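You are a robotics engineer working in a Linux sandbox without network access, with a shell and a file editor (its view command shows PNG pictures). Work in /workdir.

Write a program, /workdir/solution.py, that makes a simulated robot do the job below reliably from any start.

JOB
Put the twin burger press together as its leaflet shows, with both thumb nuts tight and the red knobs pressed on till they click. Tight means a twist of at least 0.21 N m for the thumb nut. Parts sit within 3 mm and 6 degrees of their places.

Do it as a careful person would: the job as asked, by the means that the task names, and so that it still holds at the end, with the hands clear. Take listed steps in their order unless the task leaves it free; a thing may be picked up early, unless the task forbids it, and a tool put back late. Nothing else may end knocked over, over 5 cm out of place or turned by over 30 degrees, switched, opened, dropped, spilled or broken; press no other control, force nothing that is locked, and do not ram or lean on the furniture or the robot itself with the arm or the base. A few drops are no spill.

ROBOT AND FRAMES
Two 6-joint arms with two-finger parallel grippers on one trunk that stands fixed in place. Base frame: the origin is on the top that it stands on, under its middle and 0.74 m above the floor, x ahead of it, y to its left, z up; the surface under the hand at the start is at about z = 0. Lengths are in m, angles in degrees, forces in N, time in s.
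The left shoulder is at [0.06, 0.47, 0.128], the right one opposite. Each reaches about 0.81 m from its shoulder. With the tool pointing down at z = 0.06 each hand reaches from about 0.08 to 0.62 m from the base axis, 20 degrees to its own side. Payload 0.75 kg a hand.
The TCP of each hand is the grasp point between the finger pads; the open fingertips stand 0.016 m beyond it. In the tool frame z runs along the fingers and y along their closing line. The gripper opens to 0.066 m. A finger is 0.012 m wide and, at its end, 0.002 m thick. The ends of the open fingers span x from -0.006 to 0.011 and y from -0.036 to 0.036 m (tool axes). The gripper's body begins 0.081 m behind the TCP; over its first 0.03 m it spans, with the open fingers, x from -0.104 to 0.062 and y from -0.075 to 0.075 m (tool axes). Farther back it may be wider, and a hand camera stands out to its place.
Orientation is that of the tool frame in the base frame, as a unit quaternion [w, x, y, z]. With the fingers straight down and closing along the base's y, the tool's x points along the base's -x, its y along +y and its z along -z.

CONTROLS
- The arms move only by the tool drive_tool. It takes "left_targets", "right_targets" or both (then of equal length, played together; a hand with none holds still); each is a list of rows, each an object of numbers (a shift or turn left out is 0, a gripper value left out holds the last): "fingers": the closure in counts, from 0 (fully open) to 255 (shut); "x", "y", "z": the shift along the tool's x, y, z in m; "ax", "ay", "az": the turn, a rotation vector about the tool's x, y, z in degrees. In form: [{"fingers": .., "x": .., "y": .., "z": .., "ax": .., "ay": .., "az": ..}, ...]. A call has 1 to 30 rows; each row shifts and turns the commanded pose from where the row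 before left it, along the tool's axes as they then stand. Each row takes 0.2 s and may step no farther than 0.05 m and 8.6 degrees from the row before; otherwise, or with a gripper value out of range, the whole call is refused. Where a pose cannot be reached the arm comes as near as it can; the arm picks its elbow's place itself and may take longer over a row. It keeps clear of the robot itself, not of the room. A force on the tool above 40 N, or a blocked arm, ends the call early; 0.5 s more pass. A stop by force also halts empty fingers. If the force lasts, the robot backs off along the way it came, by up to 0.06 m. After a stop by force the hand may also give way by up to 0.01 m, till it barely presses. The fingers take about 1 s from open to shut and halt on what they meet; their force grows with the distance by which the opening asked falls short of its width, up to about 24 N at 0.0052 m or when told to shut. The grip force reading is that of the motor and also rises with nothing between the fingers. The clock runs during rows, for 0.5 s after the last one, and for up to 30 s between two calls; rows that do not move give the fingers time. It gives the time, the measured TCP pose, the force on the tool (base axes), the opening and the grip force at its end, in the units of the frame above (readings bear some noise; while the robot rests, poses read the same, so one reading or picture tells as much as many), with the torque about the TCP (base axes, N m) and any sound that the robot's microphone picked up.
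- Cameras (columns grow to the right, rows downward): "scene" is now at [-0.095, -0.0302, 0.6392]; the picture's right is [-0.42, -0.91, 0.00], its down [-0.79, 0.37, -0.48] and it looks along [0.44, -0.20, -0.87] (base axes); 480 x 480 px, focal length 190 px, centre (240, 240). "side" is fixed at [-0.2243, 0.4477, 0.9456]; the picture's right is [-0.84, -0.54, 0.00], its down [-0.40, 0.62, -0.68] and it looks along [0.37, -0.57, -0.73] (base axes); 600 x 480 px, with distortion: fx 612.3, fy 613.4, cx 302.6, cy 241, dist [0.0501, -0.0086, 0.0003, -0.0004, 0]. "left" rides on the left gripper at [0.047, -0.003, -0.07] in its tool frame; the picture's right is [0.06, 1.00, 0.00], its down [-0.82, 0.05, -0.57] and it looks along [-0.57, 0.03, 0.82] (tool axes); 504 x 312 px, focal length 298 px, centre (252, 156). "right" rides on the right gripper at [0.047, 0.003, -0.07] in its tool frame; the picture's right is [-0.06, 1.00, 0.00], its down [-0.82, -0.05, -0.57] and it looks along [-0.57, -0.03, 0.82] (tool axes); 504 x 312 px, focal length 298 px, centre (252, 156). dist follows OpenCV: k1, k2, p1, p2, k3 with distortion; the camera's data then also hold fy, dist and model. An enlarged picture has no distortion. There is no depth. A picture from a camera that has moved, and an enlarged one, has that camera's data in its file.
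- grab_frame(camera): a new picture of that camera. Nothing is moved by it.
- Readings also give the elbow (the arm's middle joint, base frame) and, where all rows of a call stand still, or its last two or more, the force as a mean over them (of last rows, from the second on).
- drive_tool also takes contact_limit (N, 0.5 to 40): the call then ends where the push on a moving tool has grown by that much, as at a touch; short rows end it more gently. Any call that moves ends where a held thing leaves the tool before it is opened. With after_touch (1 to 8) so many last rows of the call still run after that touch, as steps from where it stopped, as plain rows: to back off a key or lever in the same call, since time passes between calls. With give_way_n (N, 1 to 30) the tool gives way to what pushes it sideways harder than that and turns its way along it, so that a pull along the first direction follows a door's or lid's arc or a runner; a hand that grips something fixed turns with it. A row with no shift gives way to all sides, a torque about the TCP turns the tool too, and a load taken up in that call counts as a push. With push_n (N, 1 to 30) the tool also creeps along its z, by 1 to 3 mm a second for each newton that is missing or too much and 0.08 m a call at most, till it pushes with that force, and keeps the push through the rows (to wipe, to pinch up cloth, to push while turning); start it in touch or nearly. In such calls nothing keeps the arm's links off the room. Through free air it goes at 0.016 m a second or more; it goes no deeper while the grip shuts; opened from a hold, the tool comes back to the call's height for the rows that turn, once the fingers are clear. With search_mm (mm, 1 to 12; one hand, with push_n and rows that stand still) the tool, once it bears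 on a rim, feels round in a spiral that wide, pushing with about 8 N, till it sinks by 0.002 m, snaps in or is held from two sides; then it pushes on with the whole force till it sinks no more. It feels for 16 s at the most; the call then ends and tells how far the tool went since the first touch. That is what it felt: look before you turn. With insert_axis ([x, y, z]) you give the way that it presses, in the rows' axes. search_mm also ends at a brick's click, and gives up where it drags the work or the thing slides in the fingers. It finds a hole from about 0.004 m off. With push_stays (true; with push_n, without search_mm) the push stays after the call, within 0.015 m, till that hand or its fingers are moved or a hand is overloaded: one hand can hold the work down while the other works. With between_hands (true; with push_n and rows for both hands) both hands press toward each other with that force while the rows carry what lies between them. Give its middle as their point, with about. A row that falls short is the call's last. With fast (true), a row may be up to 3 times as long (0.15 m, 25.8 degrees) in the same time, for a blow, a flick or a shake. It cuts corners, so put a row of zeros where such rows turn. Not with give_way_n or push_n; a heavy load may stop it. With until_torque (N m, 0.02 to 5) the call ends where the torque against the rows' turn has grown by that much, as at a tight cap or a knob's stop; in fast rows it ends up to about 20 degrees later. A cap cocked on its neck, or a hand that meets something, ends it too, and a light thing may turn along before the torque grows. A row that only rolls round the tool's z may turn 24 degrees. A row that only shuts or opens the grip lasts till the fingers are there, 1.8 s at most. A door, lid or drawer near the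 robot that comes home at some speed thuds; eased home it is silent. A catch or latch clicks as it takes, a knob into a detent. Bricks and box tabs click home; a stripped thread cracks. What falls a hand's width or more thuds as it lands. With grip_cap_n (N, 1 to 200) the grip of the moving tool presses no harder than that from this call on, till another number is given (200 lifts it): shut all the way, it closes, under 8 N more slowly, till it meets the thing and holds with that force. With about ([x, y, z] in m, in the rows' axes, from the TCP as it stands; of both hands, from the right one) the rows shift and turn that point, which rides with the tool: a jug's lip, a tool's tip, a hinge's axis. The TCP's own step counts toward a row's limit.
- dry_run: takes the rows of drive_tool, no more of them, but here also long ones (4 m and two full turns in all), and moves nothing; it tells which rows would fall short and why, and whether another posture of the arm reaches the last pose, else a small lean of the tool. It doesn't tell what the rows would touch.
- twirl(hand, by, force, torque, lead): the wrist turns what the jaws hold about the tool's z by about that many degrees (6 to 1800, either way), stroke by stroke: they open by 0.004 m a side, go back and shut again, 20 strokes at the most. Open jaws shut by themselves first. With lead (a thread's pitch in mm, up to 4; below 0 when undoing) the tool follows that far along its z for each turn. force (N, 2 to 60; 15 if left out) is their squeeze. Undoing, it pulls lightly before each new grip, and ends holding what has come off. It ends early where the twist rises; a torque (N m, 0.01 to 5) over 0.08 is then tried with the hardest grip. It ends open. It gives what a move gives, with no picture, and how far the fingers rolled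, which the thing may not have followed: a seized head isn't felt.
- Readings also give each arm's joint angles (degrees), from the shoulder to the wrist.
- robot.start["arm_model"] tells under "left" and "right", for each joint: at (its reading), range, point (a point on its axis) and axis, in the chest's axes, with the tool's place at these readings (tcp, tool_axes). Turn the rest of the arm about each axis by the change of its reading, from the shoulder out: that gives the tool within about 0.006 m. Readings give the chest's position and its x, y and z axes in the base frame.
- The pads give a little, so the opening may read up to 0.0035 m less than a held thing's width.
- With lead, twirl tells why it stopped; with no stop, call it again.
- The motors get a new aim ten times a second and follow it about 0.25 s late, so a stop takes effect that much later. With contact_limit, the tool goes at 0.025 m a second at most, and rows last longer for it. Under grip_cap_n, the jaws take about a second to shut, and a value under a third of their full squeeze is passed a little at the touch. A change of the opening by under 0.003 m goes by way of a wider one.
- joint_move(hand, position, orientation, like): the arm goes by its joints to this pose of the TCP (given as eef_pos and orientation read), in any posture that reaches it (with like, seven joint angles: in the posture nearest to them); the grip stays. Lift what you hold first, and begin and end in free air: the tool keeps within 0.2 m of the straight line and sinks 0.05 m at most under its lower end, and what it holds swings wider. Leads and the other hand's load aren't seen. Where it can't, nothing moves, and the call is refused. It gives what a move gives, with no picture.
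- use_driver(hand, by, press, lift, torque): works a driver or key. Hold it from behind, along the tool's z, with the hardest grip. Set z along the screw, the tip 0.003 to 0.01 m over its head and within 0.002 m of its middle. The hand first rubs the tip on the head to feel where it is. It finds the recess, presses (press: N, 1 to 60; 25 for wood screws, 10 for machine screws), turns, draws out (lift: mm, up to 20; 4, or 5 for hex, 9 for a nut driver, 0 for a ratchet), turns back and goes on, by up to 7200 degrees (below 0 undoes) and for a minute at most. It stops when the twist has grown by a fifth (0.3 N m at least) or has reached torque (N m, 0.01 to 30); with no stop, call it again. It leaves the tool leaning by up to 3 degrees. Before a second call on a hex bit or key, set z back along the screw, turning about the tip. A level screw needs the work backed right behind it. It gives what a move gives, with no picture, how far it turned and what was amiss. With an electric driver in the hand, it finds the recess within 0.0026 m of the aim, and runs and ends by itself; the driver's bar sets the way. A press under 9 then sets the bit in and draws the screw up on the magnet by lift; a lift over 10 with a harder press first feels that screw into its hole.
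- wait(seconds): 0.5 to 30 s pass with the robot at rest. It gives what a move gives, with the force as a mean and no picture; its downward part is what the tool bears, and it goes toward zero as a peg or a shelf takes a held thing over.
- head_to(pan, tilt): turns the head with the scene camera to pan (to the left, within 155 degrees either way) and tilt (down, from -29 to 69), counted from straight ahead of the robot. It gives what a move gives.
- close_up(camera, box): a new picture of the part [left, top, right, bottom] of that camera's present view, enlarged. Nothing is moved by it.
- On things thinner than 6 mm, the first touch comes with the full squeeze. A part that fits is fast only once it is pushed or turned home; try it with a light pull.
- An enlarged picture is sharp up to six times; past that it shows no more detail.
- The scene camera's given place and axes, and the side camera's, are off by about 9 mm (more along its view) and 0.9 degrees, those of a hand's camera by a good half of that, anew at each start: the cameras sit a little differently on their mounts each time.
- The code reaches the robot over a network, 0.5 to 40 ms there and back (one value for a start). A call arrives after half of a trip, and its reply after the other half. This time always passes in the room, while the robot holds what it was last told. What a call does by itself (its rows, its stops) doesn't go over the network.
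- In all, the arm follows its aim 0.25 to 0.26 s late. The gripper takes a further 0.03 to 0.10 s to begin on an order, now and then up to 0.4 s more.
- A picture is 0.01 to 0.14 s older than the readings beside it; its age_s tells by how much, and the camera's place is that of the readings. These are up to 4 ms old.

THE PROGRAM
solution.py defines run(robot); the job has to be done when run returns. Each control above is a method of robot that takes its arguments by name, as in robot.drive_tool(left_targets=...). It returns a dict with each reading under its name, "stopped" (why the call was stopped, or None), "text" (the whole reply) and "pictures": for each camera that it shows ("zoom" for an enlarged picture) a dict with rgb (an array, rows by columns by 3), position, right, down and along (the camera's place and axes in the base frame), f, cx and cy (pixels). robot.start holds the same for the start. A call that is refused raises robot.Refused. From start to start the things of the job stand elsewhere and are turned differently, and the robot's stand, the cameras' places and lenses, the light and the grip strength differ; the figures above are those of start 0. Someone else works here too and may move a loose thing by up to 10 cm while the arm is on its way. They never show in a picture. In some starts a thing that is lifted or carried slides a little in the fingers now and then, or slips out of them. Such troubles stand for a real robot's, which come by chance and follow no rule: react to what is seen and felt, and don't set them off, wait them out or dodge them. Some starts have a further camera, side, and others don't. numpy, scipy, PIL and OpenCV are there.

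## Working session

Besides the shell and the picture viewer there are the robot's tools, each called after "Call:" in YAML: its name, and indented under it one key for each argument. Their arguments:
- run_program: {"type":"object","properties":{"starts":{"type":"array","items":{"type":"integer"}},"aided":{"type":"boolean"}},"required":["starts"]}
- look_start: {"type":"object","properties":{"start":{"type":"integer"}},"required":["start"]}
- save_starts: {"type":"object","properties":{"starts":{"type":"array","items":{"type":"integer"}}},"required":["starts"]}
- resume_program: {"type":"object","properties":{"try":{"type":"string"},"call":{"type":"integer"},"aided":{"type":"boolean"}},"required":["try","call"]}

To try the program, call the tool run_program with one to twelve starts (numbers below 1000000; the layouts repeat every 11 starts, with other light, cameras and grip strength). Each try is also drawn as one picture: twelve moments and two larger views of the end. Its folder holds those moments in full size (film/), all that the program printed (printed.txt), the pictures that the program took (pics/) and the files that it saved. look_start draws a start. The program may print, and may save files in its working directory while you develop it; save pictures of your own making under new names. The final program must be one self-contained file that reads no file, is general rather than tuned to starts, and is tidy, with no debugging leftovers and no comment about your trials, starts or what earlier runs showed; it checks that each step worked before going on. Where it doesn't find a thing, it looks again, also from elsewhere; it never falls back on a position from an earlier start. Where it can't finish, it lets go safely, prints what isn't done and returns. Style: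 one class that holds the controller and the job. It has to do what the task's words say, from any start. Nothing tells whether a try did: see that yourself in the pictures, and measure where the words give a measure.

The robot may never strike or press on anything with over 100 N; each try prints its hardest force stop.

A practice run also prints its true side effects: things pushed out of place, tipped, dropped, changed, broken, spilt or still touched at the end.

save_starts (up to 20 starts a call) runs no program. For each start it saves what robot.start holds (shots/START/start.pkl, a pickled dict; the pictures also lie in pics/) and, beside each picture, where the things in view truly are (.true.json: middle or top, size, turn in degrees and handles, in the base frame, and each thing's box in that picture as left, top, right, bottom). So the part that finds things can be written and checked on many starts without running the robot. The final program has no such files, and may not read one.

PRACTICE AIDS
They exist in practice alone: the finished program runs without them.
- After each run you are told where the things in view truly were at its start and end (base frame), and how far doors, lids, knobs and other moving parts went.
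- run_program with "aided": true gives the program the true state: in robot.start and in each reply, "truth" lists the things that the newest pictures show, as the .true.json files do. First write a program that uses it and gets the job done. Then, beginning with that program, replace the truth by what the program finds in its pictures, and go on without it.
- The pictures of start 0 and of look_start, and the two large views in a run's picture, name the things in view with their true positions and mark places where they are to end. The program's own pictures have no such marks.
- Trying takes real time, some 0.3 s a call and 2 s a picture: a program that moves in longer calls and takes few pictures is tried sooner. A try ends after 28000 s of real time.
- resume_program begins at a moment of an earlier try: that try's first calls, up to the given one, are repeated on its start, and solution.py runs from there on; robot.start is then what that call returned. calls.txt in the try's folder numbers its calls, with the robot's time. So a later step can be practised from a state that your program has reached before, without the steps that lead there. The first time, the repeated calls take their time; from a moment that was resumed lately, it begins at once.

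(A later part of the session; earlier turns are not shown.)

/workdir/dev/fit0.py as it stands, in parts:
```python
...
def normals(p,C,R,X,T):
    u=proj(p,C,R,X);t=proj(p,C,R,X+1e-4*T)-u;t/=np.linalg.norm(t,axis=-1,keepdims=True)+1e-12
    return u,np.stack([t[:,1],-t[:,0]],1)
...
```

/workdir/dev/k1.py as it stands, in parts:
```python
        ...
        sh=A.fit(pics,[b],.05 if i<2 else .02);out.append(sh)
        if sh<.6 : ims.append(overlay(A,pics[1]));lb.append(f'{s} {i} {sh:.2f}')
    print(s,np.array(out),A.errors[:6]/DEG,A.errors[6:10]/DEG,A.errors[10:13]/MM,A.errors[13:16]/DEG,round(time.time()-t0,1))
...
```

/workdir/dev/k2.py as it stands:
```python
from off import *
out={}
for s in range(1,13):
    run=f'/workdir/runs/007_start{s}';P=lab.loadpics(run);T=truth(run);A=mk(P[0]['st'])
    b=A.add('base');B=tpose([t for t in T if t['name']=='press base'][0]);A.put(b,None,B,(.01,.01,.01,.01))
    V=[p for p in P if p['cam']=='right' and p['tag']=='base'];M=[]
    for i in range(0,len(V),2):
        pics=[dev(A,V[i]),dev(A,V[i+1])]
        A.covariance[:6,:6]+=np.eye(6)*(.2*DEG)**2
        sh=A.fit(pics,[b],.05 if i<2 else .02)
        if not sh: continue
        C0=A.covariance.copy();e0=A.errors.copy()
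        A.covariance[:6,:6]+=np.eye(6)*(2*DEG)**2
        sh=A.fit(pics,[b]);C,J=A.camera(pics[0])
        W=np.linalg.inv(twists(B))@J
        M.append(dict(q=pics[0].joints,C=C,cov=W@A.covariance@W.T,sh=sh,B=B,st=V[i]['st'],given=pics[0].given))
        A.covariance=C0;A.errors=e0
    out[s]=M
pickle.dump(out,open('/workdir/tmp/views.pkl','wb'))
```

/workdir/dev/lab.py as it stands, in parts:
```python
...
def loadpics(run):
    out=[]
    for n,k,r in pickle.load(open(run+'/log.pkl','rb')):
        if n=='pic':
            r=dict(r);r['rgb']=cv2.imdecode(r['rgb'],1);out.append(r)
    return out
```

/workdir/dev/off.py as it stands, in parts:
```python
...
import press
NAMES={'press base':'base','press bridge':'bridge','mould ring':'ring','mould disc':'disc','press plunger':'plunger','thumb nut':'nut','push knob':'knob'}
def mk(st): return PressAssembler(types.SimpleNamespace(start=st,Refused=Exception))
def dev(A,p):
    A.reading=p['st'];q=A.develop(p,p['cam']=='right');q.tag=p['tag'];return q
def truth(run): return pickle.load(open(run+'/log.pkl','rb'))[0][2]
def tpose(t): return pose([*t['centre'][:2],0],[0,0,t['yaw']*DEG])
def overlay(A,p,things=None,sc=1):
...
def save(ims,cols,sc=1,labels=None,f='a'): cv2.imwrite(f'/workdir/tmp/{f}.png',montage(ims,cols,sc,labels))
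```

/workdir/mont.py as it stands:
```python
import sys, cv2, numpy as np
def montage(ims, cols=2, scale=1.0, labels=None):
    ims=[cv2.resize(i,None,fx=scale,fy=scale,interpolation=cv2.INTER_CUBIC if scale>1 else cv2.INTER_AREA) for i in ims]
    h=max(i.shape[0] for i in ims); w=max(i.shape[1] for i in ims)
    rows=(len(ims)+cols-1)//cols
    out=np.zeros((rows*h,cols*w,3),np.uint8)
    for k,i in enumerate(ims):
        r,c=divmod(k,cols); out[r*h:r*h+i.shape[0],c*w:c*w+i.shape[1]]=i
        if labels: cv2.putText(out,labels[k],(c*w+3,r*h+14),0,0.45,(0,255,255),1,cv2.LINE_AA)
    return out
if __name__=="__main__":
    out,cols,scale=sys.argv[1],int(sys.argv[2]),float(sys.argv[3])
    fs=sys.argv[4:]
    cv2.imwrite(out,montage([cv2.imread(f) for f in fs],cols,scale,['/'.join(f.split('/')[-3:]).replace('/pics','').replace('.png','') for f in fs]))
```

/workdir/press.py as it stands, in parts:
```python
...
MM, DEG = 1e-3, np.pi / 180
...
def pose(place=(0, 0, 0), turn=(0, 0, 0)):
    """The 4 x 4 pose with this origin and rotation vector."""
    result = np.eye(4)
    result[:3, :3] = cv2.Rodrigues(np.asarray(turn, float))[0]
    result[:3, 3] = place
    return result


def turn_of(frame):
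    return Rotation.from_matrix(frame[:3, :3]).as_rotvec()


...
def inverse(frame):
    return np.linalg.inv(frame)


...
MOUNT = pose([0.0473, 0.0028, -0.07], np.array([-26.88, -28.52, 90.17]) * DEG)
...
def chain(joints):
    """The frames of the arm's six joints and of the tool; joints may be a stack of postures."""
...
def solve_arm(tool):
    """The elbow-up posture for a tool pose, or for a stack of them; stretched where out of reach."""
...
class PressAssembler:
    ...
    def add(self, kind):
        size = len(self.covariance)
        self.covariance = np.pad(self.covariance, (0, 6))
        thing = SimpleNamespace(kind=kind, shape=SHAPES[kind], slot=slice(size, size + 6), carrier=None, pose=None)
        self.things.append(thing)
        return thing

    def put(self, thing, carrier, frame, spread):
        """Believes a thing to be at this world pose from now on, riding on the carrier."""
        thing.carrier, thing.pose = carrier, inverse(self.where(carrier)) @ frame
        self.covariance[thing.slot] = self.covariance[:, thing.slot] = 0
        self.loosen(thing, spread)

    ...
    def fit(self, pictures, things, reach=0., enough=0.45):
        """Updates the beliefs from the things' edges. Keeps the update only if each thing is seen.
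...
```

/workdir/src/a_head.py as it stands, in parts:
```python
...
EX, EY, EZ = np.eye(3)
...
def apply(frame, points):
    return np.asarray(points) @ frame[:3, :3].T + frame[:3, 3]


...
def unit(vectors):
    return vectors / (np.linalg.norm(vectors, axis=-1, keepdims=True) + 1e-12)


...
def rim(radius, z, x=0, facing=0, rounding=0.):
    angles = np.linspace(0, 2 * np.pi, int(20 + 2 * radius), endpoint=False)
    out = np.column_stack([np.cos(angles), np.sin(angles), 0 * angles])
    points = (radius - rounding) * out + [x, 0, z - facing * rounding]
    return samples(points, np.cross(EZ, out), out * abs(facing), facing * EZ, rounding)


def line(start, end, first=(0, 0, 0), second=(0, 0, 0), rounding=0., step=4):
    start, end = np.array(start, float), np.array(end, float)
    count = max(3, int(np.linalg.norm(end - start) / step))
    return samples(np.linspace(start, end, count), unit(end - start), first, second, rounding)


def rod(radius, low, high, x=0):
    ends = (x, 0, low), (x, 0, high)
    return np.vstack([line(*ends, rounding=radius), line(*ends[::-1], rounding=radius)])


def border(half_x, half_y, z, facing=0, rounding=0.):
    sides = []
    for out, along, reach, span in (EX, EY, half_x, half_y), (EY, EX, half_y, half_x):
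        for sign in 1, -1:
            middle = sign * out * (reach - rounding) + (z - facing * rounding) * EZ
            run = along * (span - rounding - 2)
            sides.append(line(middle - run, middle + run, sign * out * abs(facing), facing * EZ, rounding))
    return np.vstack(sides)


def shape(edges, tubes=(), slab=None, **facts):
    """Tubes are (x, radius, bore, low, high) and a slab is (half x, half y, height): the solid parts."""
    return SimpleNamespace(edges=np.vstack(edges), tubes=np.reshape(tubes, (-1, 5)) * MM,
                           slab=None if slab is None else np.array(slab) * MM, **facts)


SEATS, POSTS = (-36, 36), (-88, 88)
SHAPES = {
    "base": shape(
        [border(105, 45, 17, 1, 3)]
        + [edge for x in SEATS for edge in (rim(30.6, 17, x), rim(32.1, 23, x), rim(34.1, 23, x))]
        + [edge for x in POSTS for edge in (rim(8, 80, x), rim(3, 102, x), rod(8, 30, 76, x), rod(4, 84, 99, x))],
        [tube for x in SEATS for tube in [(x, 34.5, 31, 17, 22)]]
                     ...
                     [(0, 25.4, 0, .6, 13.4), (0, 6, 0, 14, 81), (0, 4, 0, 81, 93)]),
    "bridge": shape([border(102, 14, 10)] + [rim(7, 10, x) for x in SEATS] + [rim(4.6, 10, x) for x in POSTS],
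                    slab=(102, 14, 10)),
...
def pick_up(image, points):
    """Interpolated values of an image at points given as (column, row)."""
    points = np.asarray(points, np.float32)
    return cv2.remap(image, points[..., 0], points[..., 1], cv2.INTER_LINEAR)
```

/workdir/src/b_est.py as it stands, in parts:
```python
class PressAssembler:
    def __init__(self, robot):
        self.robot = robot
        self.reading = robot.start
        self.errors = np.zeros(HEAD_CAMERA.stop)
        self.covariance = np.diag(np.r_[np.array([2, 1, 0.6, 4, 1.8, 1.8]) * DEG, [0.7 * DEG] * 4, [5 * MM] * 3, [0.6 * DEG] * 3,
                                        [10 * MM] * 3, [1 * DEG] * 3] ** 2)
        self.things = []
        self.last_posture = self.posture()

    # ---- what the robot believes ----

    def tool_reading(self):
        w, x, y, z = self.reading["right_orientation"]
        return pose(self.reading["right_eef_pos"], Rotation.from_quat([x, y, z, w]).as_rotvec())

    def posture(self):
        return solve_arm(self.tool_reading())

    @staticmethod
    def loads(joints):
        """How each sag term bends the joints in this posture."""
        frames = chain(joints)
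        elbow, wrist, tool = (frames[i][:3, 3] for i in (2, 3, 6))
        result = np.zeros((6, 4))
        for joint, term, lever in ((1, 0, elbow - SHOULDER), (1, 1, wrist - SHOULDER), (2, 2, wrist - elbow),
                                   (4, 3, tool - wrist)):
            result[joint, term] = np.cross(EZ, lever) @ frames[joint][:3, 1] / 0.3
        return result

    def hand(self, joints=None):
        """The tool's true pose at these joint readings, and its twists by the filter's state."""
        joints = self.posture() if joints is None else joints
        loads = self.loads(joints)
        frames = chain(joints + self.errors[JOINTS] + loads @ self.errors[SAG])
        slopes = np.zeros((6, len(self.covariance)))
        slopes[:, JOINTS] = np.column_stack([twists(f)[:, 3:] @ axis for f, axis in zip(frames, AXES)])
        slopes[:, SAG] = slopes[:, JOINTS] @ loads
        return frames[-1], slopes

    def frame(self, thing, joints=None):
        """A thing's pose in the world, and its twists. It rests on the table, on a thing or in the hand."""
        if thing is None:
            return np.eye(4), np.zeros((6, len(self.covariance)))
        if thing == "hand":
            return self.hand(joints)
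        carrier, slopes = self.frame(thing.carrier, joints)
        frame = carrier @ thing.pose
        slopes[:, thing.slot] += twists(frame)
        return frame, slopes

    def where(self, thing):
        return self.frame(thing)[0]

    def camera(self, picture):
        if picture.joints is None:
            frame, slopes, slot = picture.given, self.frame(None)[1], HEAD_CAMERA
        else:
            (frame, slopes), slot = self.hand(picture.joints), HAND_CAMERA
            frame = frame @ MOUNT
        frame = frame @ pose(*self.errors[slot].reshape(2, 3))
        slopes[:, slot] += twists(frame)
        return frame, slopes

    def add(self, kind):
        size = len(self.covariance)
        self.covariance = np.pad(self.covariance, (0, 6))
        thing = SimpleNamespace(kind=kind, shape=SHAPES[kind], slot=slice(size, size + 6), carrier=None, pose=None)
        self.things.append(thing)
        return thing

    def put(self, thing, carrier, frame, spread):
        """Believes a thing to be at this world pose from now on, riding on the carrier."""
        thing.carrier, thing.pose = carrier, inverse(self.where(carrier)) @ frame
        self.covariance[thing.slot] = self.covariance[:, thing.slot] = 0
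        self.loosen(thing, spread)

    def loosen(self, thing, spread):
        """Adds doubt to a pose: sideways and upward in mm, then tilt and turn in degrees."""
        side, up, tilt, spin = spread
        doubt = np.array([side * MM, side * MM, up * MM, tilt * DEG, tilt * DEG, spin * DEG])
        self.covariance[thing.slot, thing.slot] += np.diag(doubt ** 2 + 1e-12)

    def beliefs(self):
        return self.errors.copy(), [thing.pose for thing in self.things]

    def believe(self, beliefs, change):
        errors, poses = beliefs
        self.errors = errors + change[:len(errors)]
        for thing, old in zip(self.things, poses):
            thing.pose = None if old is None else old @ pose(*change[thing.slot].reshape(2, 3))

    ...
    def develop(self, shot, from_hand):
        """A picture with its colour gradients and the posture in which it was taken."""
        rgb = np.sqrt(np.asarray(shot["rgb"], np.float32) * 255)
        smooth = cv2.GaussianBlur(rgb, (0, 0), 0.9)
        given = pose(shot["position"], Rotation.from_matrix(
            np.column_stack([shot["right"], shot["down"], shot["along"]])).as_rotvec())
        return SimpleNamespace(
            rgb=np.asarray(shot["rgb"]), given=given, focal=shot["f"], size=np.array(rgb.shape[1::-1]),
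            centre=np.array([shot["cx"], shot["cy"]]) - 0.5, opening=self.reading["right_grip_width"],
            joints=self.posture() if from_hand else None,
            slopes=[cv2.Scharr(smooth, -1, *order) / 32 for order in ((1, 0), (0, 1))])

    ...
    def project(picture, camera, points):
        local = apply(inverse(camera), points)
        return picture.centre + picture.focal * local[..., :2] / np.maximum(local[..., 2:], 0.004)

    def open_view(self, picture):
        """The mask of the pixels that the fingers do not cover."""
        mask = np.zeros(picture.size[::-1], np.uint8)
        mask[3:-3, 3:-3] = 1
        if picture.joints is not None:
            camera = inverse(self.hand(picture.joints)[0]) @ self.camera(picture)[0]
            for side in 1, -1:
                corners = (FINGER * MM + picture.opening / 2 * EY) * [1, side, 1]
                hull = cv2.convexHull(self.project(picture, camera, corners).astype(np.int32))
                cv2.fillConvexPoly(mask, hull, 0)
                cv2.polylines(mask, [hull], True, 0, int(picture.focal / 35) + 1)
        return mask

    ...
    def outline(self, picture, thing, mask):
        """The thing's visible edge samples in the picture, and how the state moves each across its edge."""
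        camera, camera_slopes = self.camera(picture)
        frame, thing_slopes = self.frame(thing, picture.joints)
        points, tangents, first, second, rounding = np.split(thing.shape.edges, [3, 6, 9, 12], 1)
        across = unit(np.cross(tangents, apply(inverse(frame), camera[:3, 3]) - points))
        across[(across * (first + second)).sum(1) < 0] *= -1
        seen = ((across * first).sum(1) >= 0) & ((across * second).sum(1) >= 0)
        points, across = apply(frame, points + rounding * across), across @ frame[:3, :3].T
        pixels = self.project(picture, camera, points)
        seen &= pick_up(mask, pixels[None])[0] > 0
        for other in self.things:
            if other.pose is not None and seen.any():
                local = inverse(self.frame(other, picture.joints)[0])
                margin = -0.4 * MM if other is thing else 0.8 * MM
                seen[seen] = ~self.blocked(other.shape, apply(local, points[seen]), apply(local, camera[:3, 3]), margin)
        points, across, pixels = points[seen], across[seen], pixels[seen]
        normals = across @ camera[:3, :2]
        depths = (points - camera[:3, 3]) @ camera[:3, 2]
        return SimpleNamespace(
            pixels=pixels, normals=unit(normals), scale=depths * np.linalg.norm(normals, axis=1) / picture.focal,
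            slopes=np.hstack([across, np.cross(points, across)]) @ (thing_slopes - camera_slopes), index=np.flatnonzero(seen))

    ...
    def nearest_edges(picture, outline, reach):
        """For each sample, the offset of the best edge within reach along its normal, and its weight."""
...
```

```bash
cd /workdir/dev && cat > k4.py <<'E'
from off import *
V=pickle.load(open('/workdir/tmp/views.pkl','rb'))
for s,mt in((10,[-1.5,1.8,-2.1,-.2,.5,.2]),(2,[1,0,-6,.2,.3,.3]),(7,[-2.3,1.4,1.4,0,.15,.24])):
  print(s)
  for m in V[s]:
    q=m['q'];T=chain(q)[-1];Tt=m['C']@inverse(MOUNT@pose(np.array(mt[:3])*MM,np.array(mt[3:])*DEG))
    print((q/DEG).round(),'dq',(solve_arm(Tt)-q)/DEG,'dp',((Tt-T)[:3,3]/MM).round(1),'dr',(turn_of(Tt@inverse(T))/DEG).round(1),round(m['sh'],2))
E
python3 k4.py
```

```text
10
[ 65.  -5. 102.  -0.  84.  64.] dq [ 2.33 -3.05  2.73 -5.32 -2.1  -0.63] dp [ 1.8 -8.6  3.9] dr [ 0.  -5.8  3.7] 0.6
[ 63.   5.  97.  -0.  78. 123.] dq [ 3.1  -2.57  1.91 -6.25 -1.38 -1.06] dp [-1.1 -4.6  8.1] dr [-0.8 -6.4  5.5] 0.61
[ 84.  -8. 113. -21.  76.  90.] dq [ 2.42 -1.51  2.26 -6.31 -1.59 -0.87] dp [ 5.7 -0.9  4.7] dr [-0.1 -6.   5.4] 0.55
[ 45.  12.  82.  15. 100.  45.] dq [ 1.14 -3.81  4.9  -4.44 -4.12 -4.  ] dp [ -2.  -12.2  -3.9] dr [ 0.1 -5.3  4.4] 0.75
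[ 57.  -4. 111.   0.  74.  -3.] dq [-0.76 -2.03  2.42 -2.3  -2.44 -6.08] dp [  7.5 -10.   -0.8] dr [ 0.4 -2.9  6. ] 0.73
[ 50.  -5. 101.   0.  84. -71.] dq [ 2.63  0.63 -0.3  -5.76  0.63 -1.13] dp [ 3.9 -2.7 -1.2] dr [-4.4 -3.8  4.4] 0.88
[  51.    4.   89.    0.   86. -129.] dq [ 1.99  0.04  0.19 -5.54  0.18 -2.02] dp [ 4.1 -4.5 -0.5] dr [-3.9 -4.1  4.2] 0.82
[ 49. -10.  89.  -0. 102. -42.] dq [ 3.05  1.18 -1.01 -5.7   1.   -1.27] dp [ 4.4 -0.1 -0. ] dr [-4.5 -3.5  3.1] 0.88
[ 65.  17.  74.  -9. 106. -26.] dq [ 2.29  1.19 -1.14 -5.4   1.24 -1.9 ] dp [3.  1.8 1.8] dr [-3.5 -3.7  3.9] 0.91
[ 69.  40.  46.  -0.  94. 159.] dq [ 2.38 -0.25  1.2  -6.96 -0.45 -1.59] dp [ 1.2 -2.4 -2.3] dr [-2.9 -6.3  3.6] 0.6
[  53.   39.   52.    0.   91. -160.] dq [ 1.57  0.05  0.33 -5.27 -0.01 -2.29] dp [ 2.6 -3.1 -1.4] dr [-3.4 -3.9  3.9] 0.76
[ 79.   1. 105.  -1.  73. 102.] dq [ 2.78  0.49  0.58 -7.02 -0.66 -1.26] dp [ 6.1 -0.2 -4.2] dr [-1.7 -6.5  6.1] 0.59
[   8.    0.  108.    2.   73. -114.] dq [ 3.32 -0.58 -0.71 -6.45  1.1  -0.85] dp [ 0.4 -1.7  7.5] dr [-6.  -1.1  6.1] 0.79
[  5. -24. 130.   0.  73. -91.] dq [ 1.78 -1.09  0.2  -5.19  0.33 -2.38] dp [ -1.  -10.6   3.9] dr [-5.  -1.   5.6] 0.73
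2
[49. -1. 97. -0. 84. 49.] dq [-2.72  3.06 -5.16  4.58  5.27 -0.24] dp [4.8 4.1 8.6] dr [ 0.7  5.5 -2.7] 0.77
[ 50.   9.  92.  -0.  80. 109.] dq [-1.45 -0.44 -0.71  3.48  1.46  0.29] dp [-2.8 -0.3  7.1] dr [ 2.   2.8 -2.3] 0.88
[ 67. -10. 114. -20.  70.  73.] dq [-3.62  1.26 -3.32  5.88  3.19 -2.64] dp [ 2.7 -1.1  4.6] dr [ 0.6  5.5 -3.3] 0.7
[ 35.  22.  67.  12. 107.  36.] dq [-1.7  -0.48 -0.55  3.61  1.4   0.34] dp [-1.5 -2.   9.9] dr [ 2.7  2.3 -1.6] 0.95
[ 42.   2. 104.   1.  76. -18.] dq [-0.76  0.49 -1.54  2.74  2.37  1.64] dp [-3.4  3.2  5.2] dr [ 1.1  2.7 -3. ] 0.73
[ 36.   2.  92.  -0.  85. -84.] dq [-0.18  0.32 -2.    1.96  2.65  1.57] dp [-4.4  3.8  8.5] dr [ 1.   2.  -1.8] 0.81
[  39.   13.   78.   -0.   89. -141.] dq [-2.24 -1.94  1.11  3.76  0.25 -0.16] dp [-3.6 -7.   8.9] dr [ 3.3  1.8 -2.1] 0.77
[ 34.  -2.  79.   0. 103. -57.] dq [-2.37 -0.02 -1.09  3.79  1.99 -0.44] dp [-2.9 -3.4  6.2] dr [ 2.6  2.7 -1. ] 0.87
[ 53.  21.  67. -13. 107. -38.] dq [-1.92 -0.51 -0.65  3.7   1.63 -0.22] dp [-2.2 -5.   5.6] dr [ 1.9  3.3 -1.9] 0.95
[ 69.  40.  47.  -0.  94. 138.] dq [-2.81 -2.4   1.94  5.16  0.58 -1.38] dp [  4.2 -11.   12.8] dr [ 1.9  4.8 -1.1] 0.63
[ 53.  39.  52.   0.  91. 158.] dq [-1.53 -3.03  3.17  3.48 -1.28 -0.3 ] dp [-2.5 -6.3 11.7] dr [ 3.   2.  -1.3] 0.61
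[ 79.   2. 104.  -1.  74. 101.] dq [-1.49 -0.35 -0.91  3.48  1.73  0.37] dp [-2.7 -1.1  6.9] dr [ 0.2  3.4 -2.7] 0.83
[  8.  -0. 108.   2.  72. -98.] dq [-0.36 -0.86 -0.82  2.42  1.91  1.71] dp [-3.3  5.6  9.7] dr [ 2.3  0.6 -2.7] 0.66
[  5. -24. 131.   0.  73. -72.] dq [-1.15 -0.61 -1.44  2.82  3.23  1.44] dp [-4.5  4.8  9.9] dr [ 2.6  1.4 -3.3] 0.68
7
[ 48. -12. 108.  -0.  84.  48.] dq [ 0.28  1.7  -1.88 -3.8   3.17 -0.12] dp [ 8.  -8.7  1.6] dr [-4.8 -0.8  0.7] 0.84
[ 49.  -2. 106.   0.  77. 109.] dq [ 0.44  1.42 -1.78 -3.89  3.1  -0.04] dp [ 7.1 -8.2  1.1] dr [-4.6 -1.1  1.3] 0.84
[ 32.  11.  83.  11. 102.  33.] dq [ 0.84  2.17 -3.17 -3.83  4.13  0.77] dp [ 4.4 -6.8  1.9] dr [-5.1  0.5  1. ] 0.95
[ 40.  -8. 115.  -0.  75. -20.] dq [ 0.62  2.03 -2.38 -3.96  3.64  0.36] dp [ 6.7 -7.8  2.1] dr [-5.1  0.   1.3] 0.86
[ 33.  -8. 103.   0.  83. -87.] dq [ 0.87  2.19 -2.57 -3.98  3.65  0.4 ] dp [ 5.4 -7.2  1.5] dr [-5.1  0.5  0.7] 0.87
[  37.    2.   93.    0.   85. -143.] dq [ 2.04  1.58 -2.42 -4.93  3.49  0.11] dp [ 2.2 -3.5  3.2] dr [-5.5 -0.9  2.2] 0.84
[ 30. -11.  90.  -0. 103. -60.] dq [ 0.98  2.26 -2.64 -4.    3.64  0.38] dp [ 4.6 -7.1  2.8] dr [-5.   0.8 -0.3] 0.86
[ 53.   9.  84. -12. 102. -37.] dq [ 0.37  1.92 -2.79 -3.99  3.84 -0.19] dp [ 8.1 -5.8  7. ] dr [-4.7 -1.5 -0.2] 0.93
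[ 69.  40.  47.  -1.  94. 148.] dq [ 0.25  1.78 -3.04 -3.77  4.23 -0.17] dp [ 8.2 -8.4 -0.1] dr [-4.1 -2.4 -0. ] 0.76
[ 53.  39.  52.   0.  91. 160.] dq [ 0.61  2.15 -3.61 -3.83  4.46  0.2 ] dp [ 4.2 -7.2 -0.2] dr [-4.7 -1.3  0.3] 0.76
[ 80.   2. 104.  -1.  73. 117.] dq [-0.66  1.04 -1.37 -3.41  3.33 -1.12] dp [14.6 -7.4  1.2] dr [-3.6 -2.7  1.2] 0.76
[   8.    1.  107.    2.   73. -112.] dq [ 0.97  1.61 -1.9  -3.23  3.12  0.91] dp [-0.4 -5.1 -0.1] dr [-3.5  2.4  1.1] 0.65
[  4. -25. 131.   0.  73. -79.] dq [ 0.87  2.12 -1.54 -3.18  2.27  0.23] dp [ 1.  -7.3 -0.1] dr [-3.3  2.6  1.5] 0.67
```

```bash
cd /workdir/dev && cat > k5.py <<'E'
from off import *
ims=[];lb=[]
for s,idx in((2,(0,1,2,3)),(10,(0,7))):
    run=f'/workdir/runs/007_start{s}';P=lab.loadpics(run);T=truth(run)
    V=[p for p in P if p['cam']=='right' and p['tag']=='base']
    for i in idx:
        A=mk(P[0]['st']);b=A.add('base');A.put(b,None,tpose([t for t in T if t['name']=='press base'][0]),(.3,.01,.01,.3))
        pics=[dev(A,V[2*i]),dev(A,V[2*i+1])]
        sh=A.fit(pics,[b],.05,0.1);ims.append(overlay(A,pics[1],sc=1.2));lb.append(f'{s} {i} {sh:.2f}')
save(ims,3,1,lb)
E
python3 k5.py
```

```text
(no output)
```

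View /workdir/tmp/a.png

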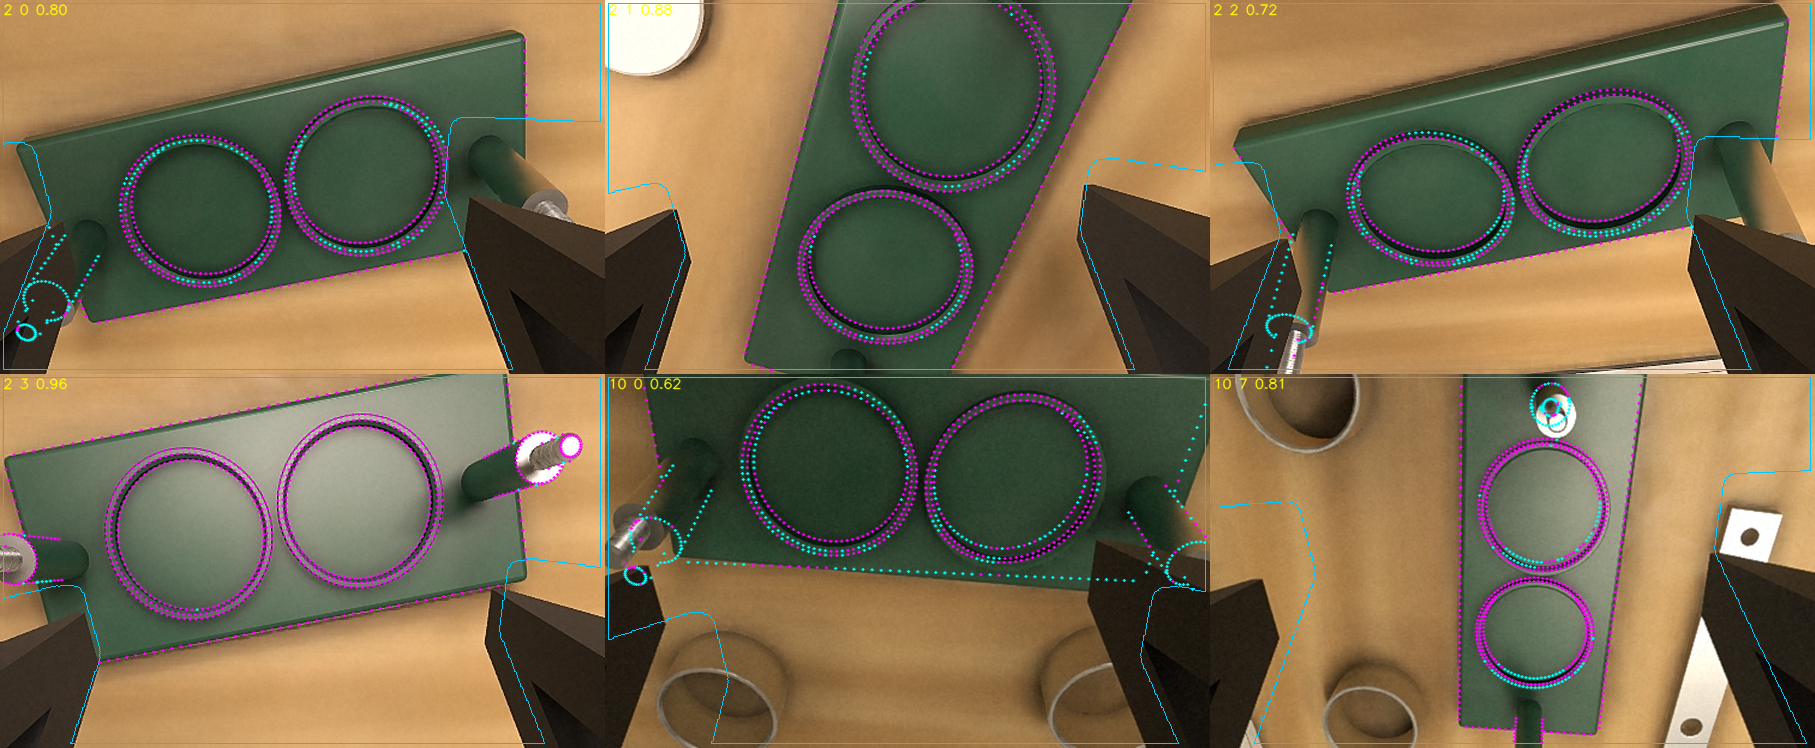

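```bash
cd /workdir && python3 - <<'E'
import re
a=open('src/a_head.py').read()
a=a.replace("    return np.vstack(sides)\n","    return sides\n")
a=a.replace('''    """Tubes are (x, radius, bore, low, high) and a slab is (half x, half y, height): the solid parts."""
    return SimpleNamespace(edges=np.vstack(edges), tubes''','''    """Each edge is matched as one feature. Tubes (x, radius, bore, low, high) and a slab (half x, half y,
    height) are the solid parts."""
    features = np.concatenate([np.full(len(edge), number) for number, edge in enumerate(edges)])
    return SimpleNamespace(edges=np.vstack(edges), features=features, tubes''')
a=a.replace('''        [border(105, 45, 17, 1, 3)]
        + [edge for x in SEATS for edge in (rim(30.6, 17, x), rim(32.1, 23, x), rim(34.1, 23, x))]
        + [edge for x in POSTS for edge in (rim(8, 80, x), rim(3, 102, x), rod(8, 30, 76, x), rod(4, 84, 99, x))],''','''        border(105, 45, 17, 1, 3) + border(105, 45, 0, -1, 3)
        + [np.vstack([rim(30.6, 17, x), rim(32.1, 23, x), rim(34.1, 23, x)]) for x in SEATS]
        + [np.vstack([rim(8, 80, x), rim(3, 102, x), rod(8, 30, 76, x), rod(4, 84, 99, x)]) for x in POSTS],''')
a=a.replace("shape([border(102, 14, 10)] +","shape(border(102, 14, 10) +")
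open('src/a_head.py','w').write(a)
b=open('src/b_est.py').read()
i=b.index("    @staticmethod\n    def best_shift")
b=b[:i]+'''    @staticmethod
    def best_shifts(picture, outline, reach, groups):
        """Shifts each group of samples as a whole to where it meets most edges; gives offsets and weights."""
        scale, count = np.median(outline.scale), int(np.clip(reach / MM, 6, 20))
        field = cv2.GaussianBlur(picture.grain, (0, 0), 0.6 * reach / count / scale)
        steps = np.linspace(-1, 1, 2 * count + 1) * reach / scale
        shifts = np.dstack(np.meshgrid(steps, steps)).reshape(-1, 2)
        shifts = shifts[np.linalg.norm(shifts, axis=1) <= steps[-1]]
        x, y = outline.normals.T
        met = np.einsum("nsk,nk->ns", pick_up(field, outline.pixels[:, None] + shifts),
                        np.column_stack([x * x - y * y, 2 * x * y]))
        offsets, weights = np.zeros((2, len(x)))
        for members in (groups == group for group in np.unique(groups)):
            score = met[members].mean(0) * (1 - 0.2 * (shifts ** 2).sum(1) / steps[-1] ** 2)
            offsets[members] = outline.normals[members] @ shifts[score.argmax()] * outline.scale[members]
            weights[members] = np.clip(3 * score.max(), 0, 1) * min(1, 30 / members.sum(), members.sum() / 12)
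        return offsets, weights

    def fit(self, pictures, things, reach=0., enough=0.45):
        """Updates the beliefs from the things' edges, each sought up to reach from where it is expected.

        Returns the share of the expected edges that the worst of the things shows. If that is not
        enough, the beliefs stay as they were and the result is 0.
        """
        start, change = self.beliefs(), np.zeros(len(self.covariance))
        stages = [("whole", reach)] if reach else []
        stages += [("features", window * MM) for window in (14, 10, 7, 5, 3.5, 2.5) if window * MM < reach / 2]
        stages += [("samples", window * MM) for window in (1.6, 1.2, 0.9, 0.7, 0.5, 0.5)]
        masks = [self.open_view(picture) for picture in pictures]
        for stage, window in stages:
            rows, found = [], np.zeros((len(things), 2))
            for (picture, mask), (number, thing) in itertools.product(zip(pictures, masks), enumerate(things)):
                outline = self.outline(picture, thing, mask)
                if len(outline.scale) < 6:
                    continue
                if stage == "samples":
                    offsets, weights = self.nearest_edges(picture, outline, window)
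                    found[number] += (weights > 0.25).sum(), len(weights)
                else:
                    offsets, weights = self.best_shifts(picture, outline, window, outline.features * (stage != "whole"))
                noise = np.hypot(0.4 * MM if stage == "samples" else window / 5, 1.5 * outline.scale)
                rows.append((outline.slopes, offsets + outline.slopes @ change, weights / noise ** 2,
                             np.maximum(window / 4, outline.scale)))
            if not rows:
                break
            slopes, offsets, weights, slack = (np.concatenate(column) for column in zip(*rows))
            trust = weights
            for _ in range(4):
                information = slopes.T @ (slopes * trust[:, None])
                posterior = np.linalg.solve(np.eye(len(change)) + self.covariance @ information, self.covariance)
                change = posterior @ (slopes.T @ (trust * offsets))
                trust = weights / (1 + ((offsets - slopes @ change) / slack) ** 2)
            self.believe(start, change)
        share = (found[:, 0] / np.maximum(found[:, 1], 20)).min()
        if share < enough:
            self.believe(start, 0 * change)
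            return 0
        self.covariance = (posterior + posterior.T) / 2
        return share

'''
b=b.replace("index=np.flatnonzero(seen))","index=np.flatnonzero(seen),\n            features=thing.shape.features[seen])")
b=b.replace('''        smooth = cv2.GaussianBlur(rgb, (0, 0), 0.9)
''','''        smooth = cv2.GaussianBlur(rgb, (0, 0), 0.9)
        dx, dy = (cv2.Scharr(smooth, -1, *order) / 32 for order in ((1, 0), (0, 1)))
        noise = 0.3 + 0.8 * np.median(np.sqrt((dx * dx + dy * dy).sum(2)))
        dx, dy = dx / noise, dy / noise
        grain = np.dstack([(dx * dx - dy * dy).sum(2), (2 * dx * dy).sum(2)])
''')
b=b.replace('''joints=self.posture() if from_hand else None,
            slopes=[cv2.Scharr(smooth, -1, *order) / 32 for order in ((1, 0), (0, 1))])''','''joints=self.posture() if from_hand else None, slopes=(dx, dy), noise=noise,
            grain=grain / (np.linalg.norm(grain, axis=2, keepdims=True) + 12))''')
open('src/b_est.py','w').write(b)
E
cd dev; python3 k5.py; python3 k2.py && python3 k3.py
```

```text
1 |  chi 2.77 [1.68 1.42 1.32] [0.3  0.28 0.1 ] | s chi 2.68 [1.58 1.35 1.24] [0.32 0.29 0.1 ] | sb chi 2.51 [1.57 1.21 1.18] [0.3  0.28 0.14] 
     [ 0.87  0.12  0.09 -0.95 -1.02 -2.28] [ 0.53 -0.21  0.01  0.08] [-1.25  0.54  0.33] [ 0.04  0.33 -0.06] [ 0.04 -0.02  0.   -0.03  0.02  0.1 ]
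2 |  chi 1.30 [0.52 0.26 0.43] [0.13 0.11 0.05] | s chi 1.27 [0.54 0.26 0.41] [0.14 0.11 0.05] | sb chi 1.18 [0.51 0.17 0.4 ] [0.13 0.11 0.07] 
     [-1.54  0.29  0.1   3.36  0.98  0.42] [ 0.3  -0.33 -0.42 -0.14] [  0.32   0.3  -10.77] [0.1  0.6  0.47] [ 0.   -0.04 -0.03  0.01 -0.01  0.05]
3 |  chi 2.00 [0.6  0.43 0.57] [0.24 0.28 0.4 ] | s chi 1.97 [0.6  0.38 0.5 ] [0.25 0.29 0.4 ] | sb chi 1.91 [0.56 0.39 0.48] [0.25 0.29 0.38] 
     [-0.51  0.    0.09  0.84  0.37 -1.02] [ 0.37 -0.21 -0.1   0.27] [-4.81  1.3   1.47] [0.06 0.35 0.17] [ 0.03 -0.06 -0.03  0.03  0.    0.03]
4 |  chi 1.42 [1.83 0.87 0.86] [0.15 0.34 0.37] | s chi 1.40 [1.83 0.89 0.85] [0.14 0.33 0.37] | sb chi 1.35 [1.75 0.93 0.8 ] [0.15 0.32 0.37] 
     [ 1.8   0.55  0.19 -4.64 -0.07 -2.03] [ 0.25 -0.29 -0.36 -0.14] [-2.55 -1.34  4.6 ] [-0.37 -0.03 -0.26] [-0.03 -0.    0.01 -0.03 -0.01  0.02]
5 |  chi 3.04 [1.29 1.23 1.21] [0.38 0.29 0.21] | s chi 2.97 [1.24 1.25 1.13] [0.37 0.26 0.21] | sb chi 2.91 [1.22 1.24 1.16] [0.37 0.24 0.22] 
     [-2.1   0.82  1.26  4.92  0.81 -0.97] [ 1.38 -1.36 -1.22 -0.04] [-2.96  5.52 -2.09] [0.03 0.23 0.07] [ 0.02 -0.06 -0.02  0.05  0.03  0.04]
6 |  chi 2.76 [1.23 0.98 0.91] [0.33 0.36 0.18] | s chi 2.67 [1.26 0.93 0.84] [0.32 0.36 0.18] | sb chi 2.54 [1.28 0.86 0.85] [0.34 0.36 0.21] 
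     [ 1.4   1.27  0.93 -2.36 -0.74 -2.48] [ 1.15 -1.13 -1.44  0.1 ] [ 2.82  1.73 -0.06] [-0.    0.06 -0.33] [ 0.05 -0.04  0.04  0.01  0.02  0.06]
7 |  chi 2.42 [0.57 0.51 0.46] [0.23 0.24 0.29] | s chi 2.40 [0.55 0.5  0.46] [0.23 0.25 0.29] | sb chi 2.30 [0.53 0.5  0.44] [0.23 0.24 0.29] 
     [ 0.45  0.32 -0.53 -3.65  3.3   0.69] [-0.02  0.03 -0.03  0.43] [-2.34  1.4   1.65] [0.01 0.17 0.25] [-0.01 -0.05 -0.01  0.    0.03  0.07]
8 |  chi 1.73 [0.52 0.25 0.51] [0.11 0.2  0.05] | s chi 1.64 [0.46 0.17 0.51] [0.12 0.2  0.05] | sb chi 1.54 [0.35 0.25 0.52] [0.11 0.2  0.06] 
     [-0.13 -0.33  0.58  0.05  0.13  1.8 ] [ 0.04  0.21 -0.37  0.03] [-0.53 -1.4   5.1 ] [ 0.22 -0.34  0.01] [ 0.03 -0.02 -0.    0.    0.02  0.09]
9 |  chi 1.89 [1.08 0.53 0.57] [0.43 0.47 0.07] | s chi 1.87 [1.09 0.51 0.58] [0.42 0.48 0.07] | sb chi 1.83 [1.07 0.48 0.57] [0.42 0.47 0.09] 
     [-1.65  0.31 -0.05  2.95  0.92  1.21] [ 0.7  -0.56  0.28  0.05] [-3.2   0.58 -6.56] [ 0.1  -0.14  0.11] [ 0.   -0.    0.02 -0.    0.02  0.04]
10 |  chi 2.74 [1.88 1.24 0.98] [0.42 0.18 0.16] | s chi 2.64 [1.69 1.17 0.9 ] [0.45 0.21 0.16] | sb chi 2.52 [1.61 1.09 0.78] [0.45 0.23 0.17] 
     [ 1.51  0.17  0.65 -4.88  0.2  -2.05] [ 0.53 -0.23  0.23 -0.21] [ 2.18  5.29 -3.35] [ 0.19  0.33 -0.08] [ 0.04 -0.03  0.02 -0.02  0.01  0.01]
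11 |  chi 3.37 [1.52 1.39 1.01] [0.97 0.3  0.23] | s chi 3.35 [1.52 1.38 0.97] [0.97 0.3  0.23] | sb chi 3.22 [1.4  1.19 0.91] [0.97 0.28 0.22] 
     [-0.89  0.57 -0.08  1.42  0.91 -0.21] [ 0.87 -0.81  0.23  0.33] [ 0.63 -1.86 -3.3 ] [ 0.38 -0.05 -0.07] [-0.04  0.01  0.07  0.01 -0.   -0.  ]
12 |  chi 1.84 [0.59 0.49 0.44] [0.25 0.17 0.11] | s chi 1.81 [0.57 0.5  0.4 ] [0.25 0.17 0.11] | sb chi 1.55 [0.45 0.36 0.35] [0.23 0.16 0.13] 
     [ 0.82  0.55 -0.07 -0.9  -0.93 -1.55] [ 0.45 -0.34 -0.15 -0.17] [-4.8   2.47 -3.7 ] [ 0.24 -0.1  -0.21] [ 0.04 -0.01  0.04 -0.02  0.06  0.  ]
```

```bash
cd /workdir && python3 - <<'E'
b=open('src/b_est.py').read()
b=b.replace('''        """The mask of the pixels that the fingers do not cover."""
        mask = np.zeros(picture.size[::-1], np.uint8)
        mask[3:-3, 3:-3] = 1
''','''        """A mask: 2 where the view is open, 1 where the fingers cover it and 0 along the picture's edge."""
        mask = np.full(picture.size[::-1] - 6, 2, np.uint8)
''')
b=b.replace('''self.project(picture, camera, corners).astype(np.int32))
                cv2.fillConvexPoly(mask, hull, 0)
                cv2.polylines(mask, [hull], True, 0, int(picture.focal / 35) + 1)
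        return mask''','''self.project(picture, camera, corners).astype(np.int32) - 3)
                cv2.fillConvexPoly(mask, hull, 1)
                cv2.polylines(mask, [hull], True, 1, int(picture.focal / 40) + 1)
        return np.pad(mask, 3)''')
b=b.replace('''        across = unit(np.cross(tangents, apply(inverse(frame)''','''        if thing.kind == "fingers":
            points = points + np.sign(points * EY) * (picture.opening / 2 - SHUT_OFFSET * MM)
        across = unit(np.cross(tangents, apply(inverse(frame)''')
b=b.replace("seen &= pick_up(mask, pixels[None])[0] > 0","seen &= pick_up(mask, pixels[None])[0] > (thing.kind != \"fingers\")")
b=b.replace("index=np.flatnonzero(seen),","index=np.flatnonzero(seen), across=across,")
b=b.replace('''        self.things = []
''','''        self.things = []
        self.fingers = self.add("fingers")
        self.put(self.fingers, "hand", self.where("hand"), (0.1, 0.1, 0.1, 0.1))
''')
open('src/b_est.py','w').write(b)
a=open('src/a_head.py').read()
a=a.replace('''SEATS, POSTS = (-36, 36), (-88, 88)
SHAPES = {
''','''def finger(corners, side):
    corners = (np.array(corners) + SHUT_OFFSET * EY) * [1, side, 1]
    return np.vstack([line(start, end, step=1.2)[1:-1] for start, end in zip(corners, corners[1:])])


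SHUT_OFFSET = 10
SEATS, POSTS = (-36, 36), (-88, 88)
SHAPES = {
    "fingers": shape([finger([[-8, 1.45, -6.3], [-1, -0.5, 13.7], [8.5, 0.8, 14.2], [12, 9.4, -2.8]], side)
                      for side in (1, -1)]),
''')
open('src/a_head.py','w').write(a)
E
cat > dev/k6.py <<'E'
from off import *
import time
out={};ims=[]
for s in range(1,13):
    run=f'/workdir/runs/007_start{s}';P=lab.loadpics(run);T=truth(run);A=mk(P[0]['st']);t0=time.time()
    F=[dev(A,p) for p in P if p['cam']=='right' and p['tag']=='fingers']
    c0=A.covariance.copy();sf=A.fit(F,[A.fingers],.02)
    ims.append(overlay(A,F[0]))
    b=A.add('base');B=tpose([t for t in T if t['name']=='press base'][0]);A.put(b,None,B,(1,.01,.01,.5))
    V=[dev(A,p) for p in P if p['cam']=='right' and p['tag']=='base']
    sh=A.fit(V[::2],[b],.05);A.covariance[:22,:22]+=c0[:22,:22]*.1;sh2=A.fit(V,[b],.011)
    per=[]
    for p in V[1::2]:
        o=A.outline(p,b,A.open_view(p));per.append((A.nearest_edges(p,o,.5*MM)[1]>.25).mean() if len(o.scale)>5 else 0)
    print(s,np.array([sf,sh,sh2]),np.array(per),A.errors[:6]/DEG,A.errors[6:10]/DEG,A.errors[10:13]/MM,round(V[1].noise,2),round(time.time()-t0))
    out[s]=A.errors,b.pose
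pickle.dump(out,open('/workdir/tmp/cal.pkl','wb'))
save(ims[:6],3,1)
E
cd dev; python3 k6.py
```

```text
1 [0.89 0.74 0.78] [0.77 0.84 0.8  0.97 0.87 0.97 0.94 0.9  0.88 0.75 0.69 0.72 0.67 0.72] [ 0.79  0.23 -0.15 -0.9  -0.99 -2.54] [ 0.33 -0.12  0.05  0.12] [-1.02  0.04 -0.11] 1.53 3
2 [0.94 0.79 0.84] [0.89 0.92 0.87 0.98 0.87 0.98 0.94 0.88 0.98 0.68 0.87 0.86 0.8  0.83] [-1.5   0.36  0.06  3.32  0.9   0.53] [ 0.43 -0.41 -0.31 -0.14] [  0.21   0.32 -11.05] 1.36 3
3 [0.89 0.74 0.79] [0.9  0.98 0.98 0.92 0.9  0.78 0.68 0.76 0.71 0.76] [-0.53  0.23  0.21  0.85  0.17 -1.17] [ 0.62 -0.49  0.    0.07] [-4.78  1.8   0.54] 1.08 2
4 [0.93 0.8  0.85] [0.89 0.93 0.85 0.94 0.88 0.93 0.94 0.97 0.81 0.86 0.85 0.82 0.75] [ 1.78  0.54 -0.28 -4.63 -0.07 -2.55] [ 0.19 -0.3   0.08 -0.08] [-1.73 -1.57  4.59] 1.13 3
5 [0.88 0.77 0.79] [0.89 0.85 0.98 0.93 0.95 0.94 0.74 0.77 0.76 0.68 0.65] [-2.    0.31  0.79  4.83  0.76 -1.59] [ 0.45 -0.56 -0.96 -0.3 ] [-2.12  5.27 -2.73] 1.22 2
6 [0.89 0.77 0.83] [0.85 0.93 0.98 0.89 0.96 0.97 0.92 0.98 0.78 0.79 0.79 0.78 0.84] [ 1.31  1.59 -0.21 -2.33 -0.85 -2.43] [ 1.03 -1.28 -0.33 -0.08] [ 2.83  1.63 -0.63] 1.33 3
7 [0.91 0.76 0.8 ] [0.83 0.9  0.98 0.94 0.96 0.85 0.88 0.99 0.7  0.76 0.77 0.73 0.7 ] [ 0.54  1.36 -0.46 -3.77  3.14  0.77] [ 0.59 -0.84 -0.04 -0.02] [-2.86  2.39  0.71] 1.35 3
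8 [0.95 0.77 0.81] [0.86 0.84 0.97 0.87 0.93 0.96 0.85 0.96 0.79 0.79 0.83 0.38 0.34] [-0.14  0.63  0.01  0.06  0.21  2.13] [ 0.62 -0.55 -0.07  0.2 ] [-0.4  -1.62  5.43] 1.74 3
9 [0.93 0.76 0.82] [0.82 0.91 0.97 0.84 0.97 0.94 0.88 0.94 0.77 0.83 0.83 0.85 0.72] [-1.62  0.71  0.37  2.91  0.97  0.9 ] [ 0.95 -0.85 -0.27 -0.3 ] [-2.53  0.25 -6.31] 1.71 3
10 [0.91 0.74 0.78] [0.79 0.84 0.76 0.92 0.89 0.85 0.95 0.91 0.93 0.76 0.65 0.69 0.71 0.61] [ 1.39  0.24  1.16 -4.79  0.38 -2.2 ] [ 0.25 -0.08 -0.71 -0.09] [ 2.66  4.25 -2.95] 1.84 3
11 [0.9  0.75 0.77] [0.76 0.88 0.97 0.85 0.95 0.93 0.87 0.86 0.75 0.59 0.79 0.69 0.6 ] [-1.01  0.69  0.01  1.49  0.75 -0.57] [ 1.17 -1.01  0.38  0.06] [ 1.08 -1.17 -3.62] 1.29 3
12 [0.92 0.77 0.81] [0.82 0.86 0.84 0.98 0.9  0.96 0.89 0.92 0.94 0.74 0.71 0.83 0.76 0.75] [ 0.75  0.16  0.7  -0.87 -0.93 -2.43] [-0.09  0.18 -1.01 -0.36] [-3.93  2.53 -4.24] 1.46 2
```

View /workdir/tmp/a.png

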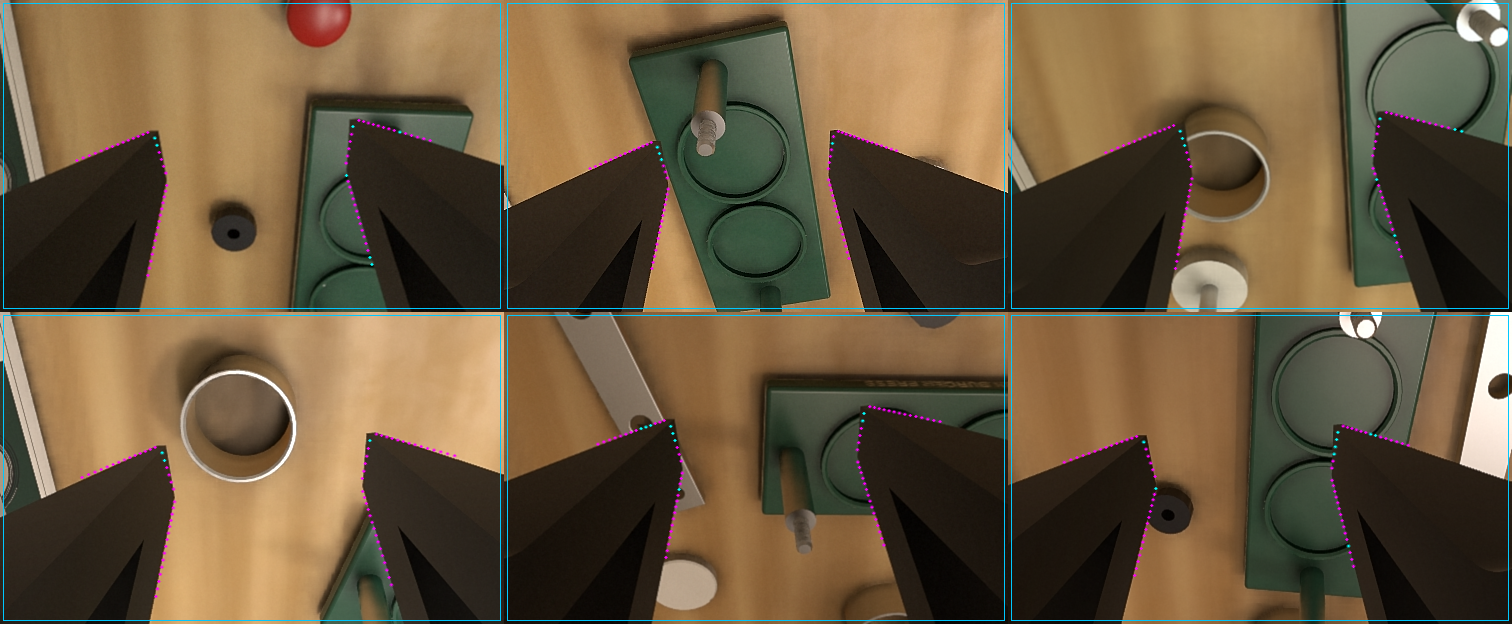

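```bash
cd /workdir/dev && cat > k7.py <<'E'
from off import *
cal=pickle.load(open('/workdir/tmp/cal.pkl','rb'));C={}
for s in range(1,13):
    run=f'/workdir/runs/007_start{s}';P=lab.loadpics(run);T=truth(run);A=mk(P[0]['st']);A.errors=cal[s][0]
    for p in P:
        if p['cam']!='right' or p['f']<400 or p['tag']=='fingers': continue
        q=dev(A,p);cam=A.camera(q)[0];m=A.open_view(q)
        for t in T:
            if t['name'] not in NAMES: continue
            c=np.array(t['centre']);d=c-cam[:3,3];u=A.project(q,cam,c);r=max(t['size'])*.62*q.focal/np.linalg.norm(d)
            if r<u[0]<504-r and r<u[1]<312-r and m[int(u[1]),int(u[0])]==2:
                ang=np.arccos(-d[2]/np.linalg.norm(d));C.setdefault(NAMES[t['name']],[]).append((r*np.sin(ang)**3,cv2.resize(q.rgb[int(u[1]-r):int(u[1]+r),int(u[0]-r):int(u[0]+r),::-1],(300,300),interpolation=cv2.INTER_CUBIC)[::-1],f'{s} {ang/DEG:.0f}'))
ims=[];lb=[]
for k in('knob','plunger','nut'):
    for sc,im,l in sorted(C[k],key=lambda a:-a[0])[:5]: ims.append(im);lb.append(l)
save(ims,5,1,lb)
E
python3 k7.py
```

```text
Traceback (most recent call last):
  File "/workdir/dev/k7.py", line 15, in <module>
    for sc,im,l in sorted(C[k],key=lambda a:-a[0])[:5]: ims.append(im);lb.append(l)
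                          ~^^^
KeyError: 'plunger'
```

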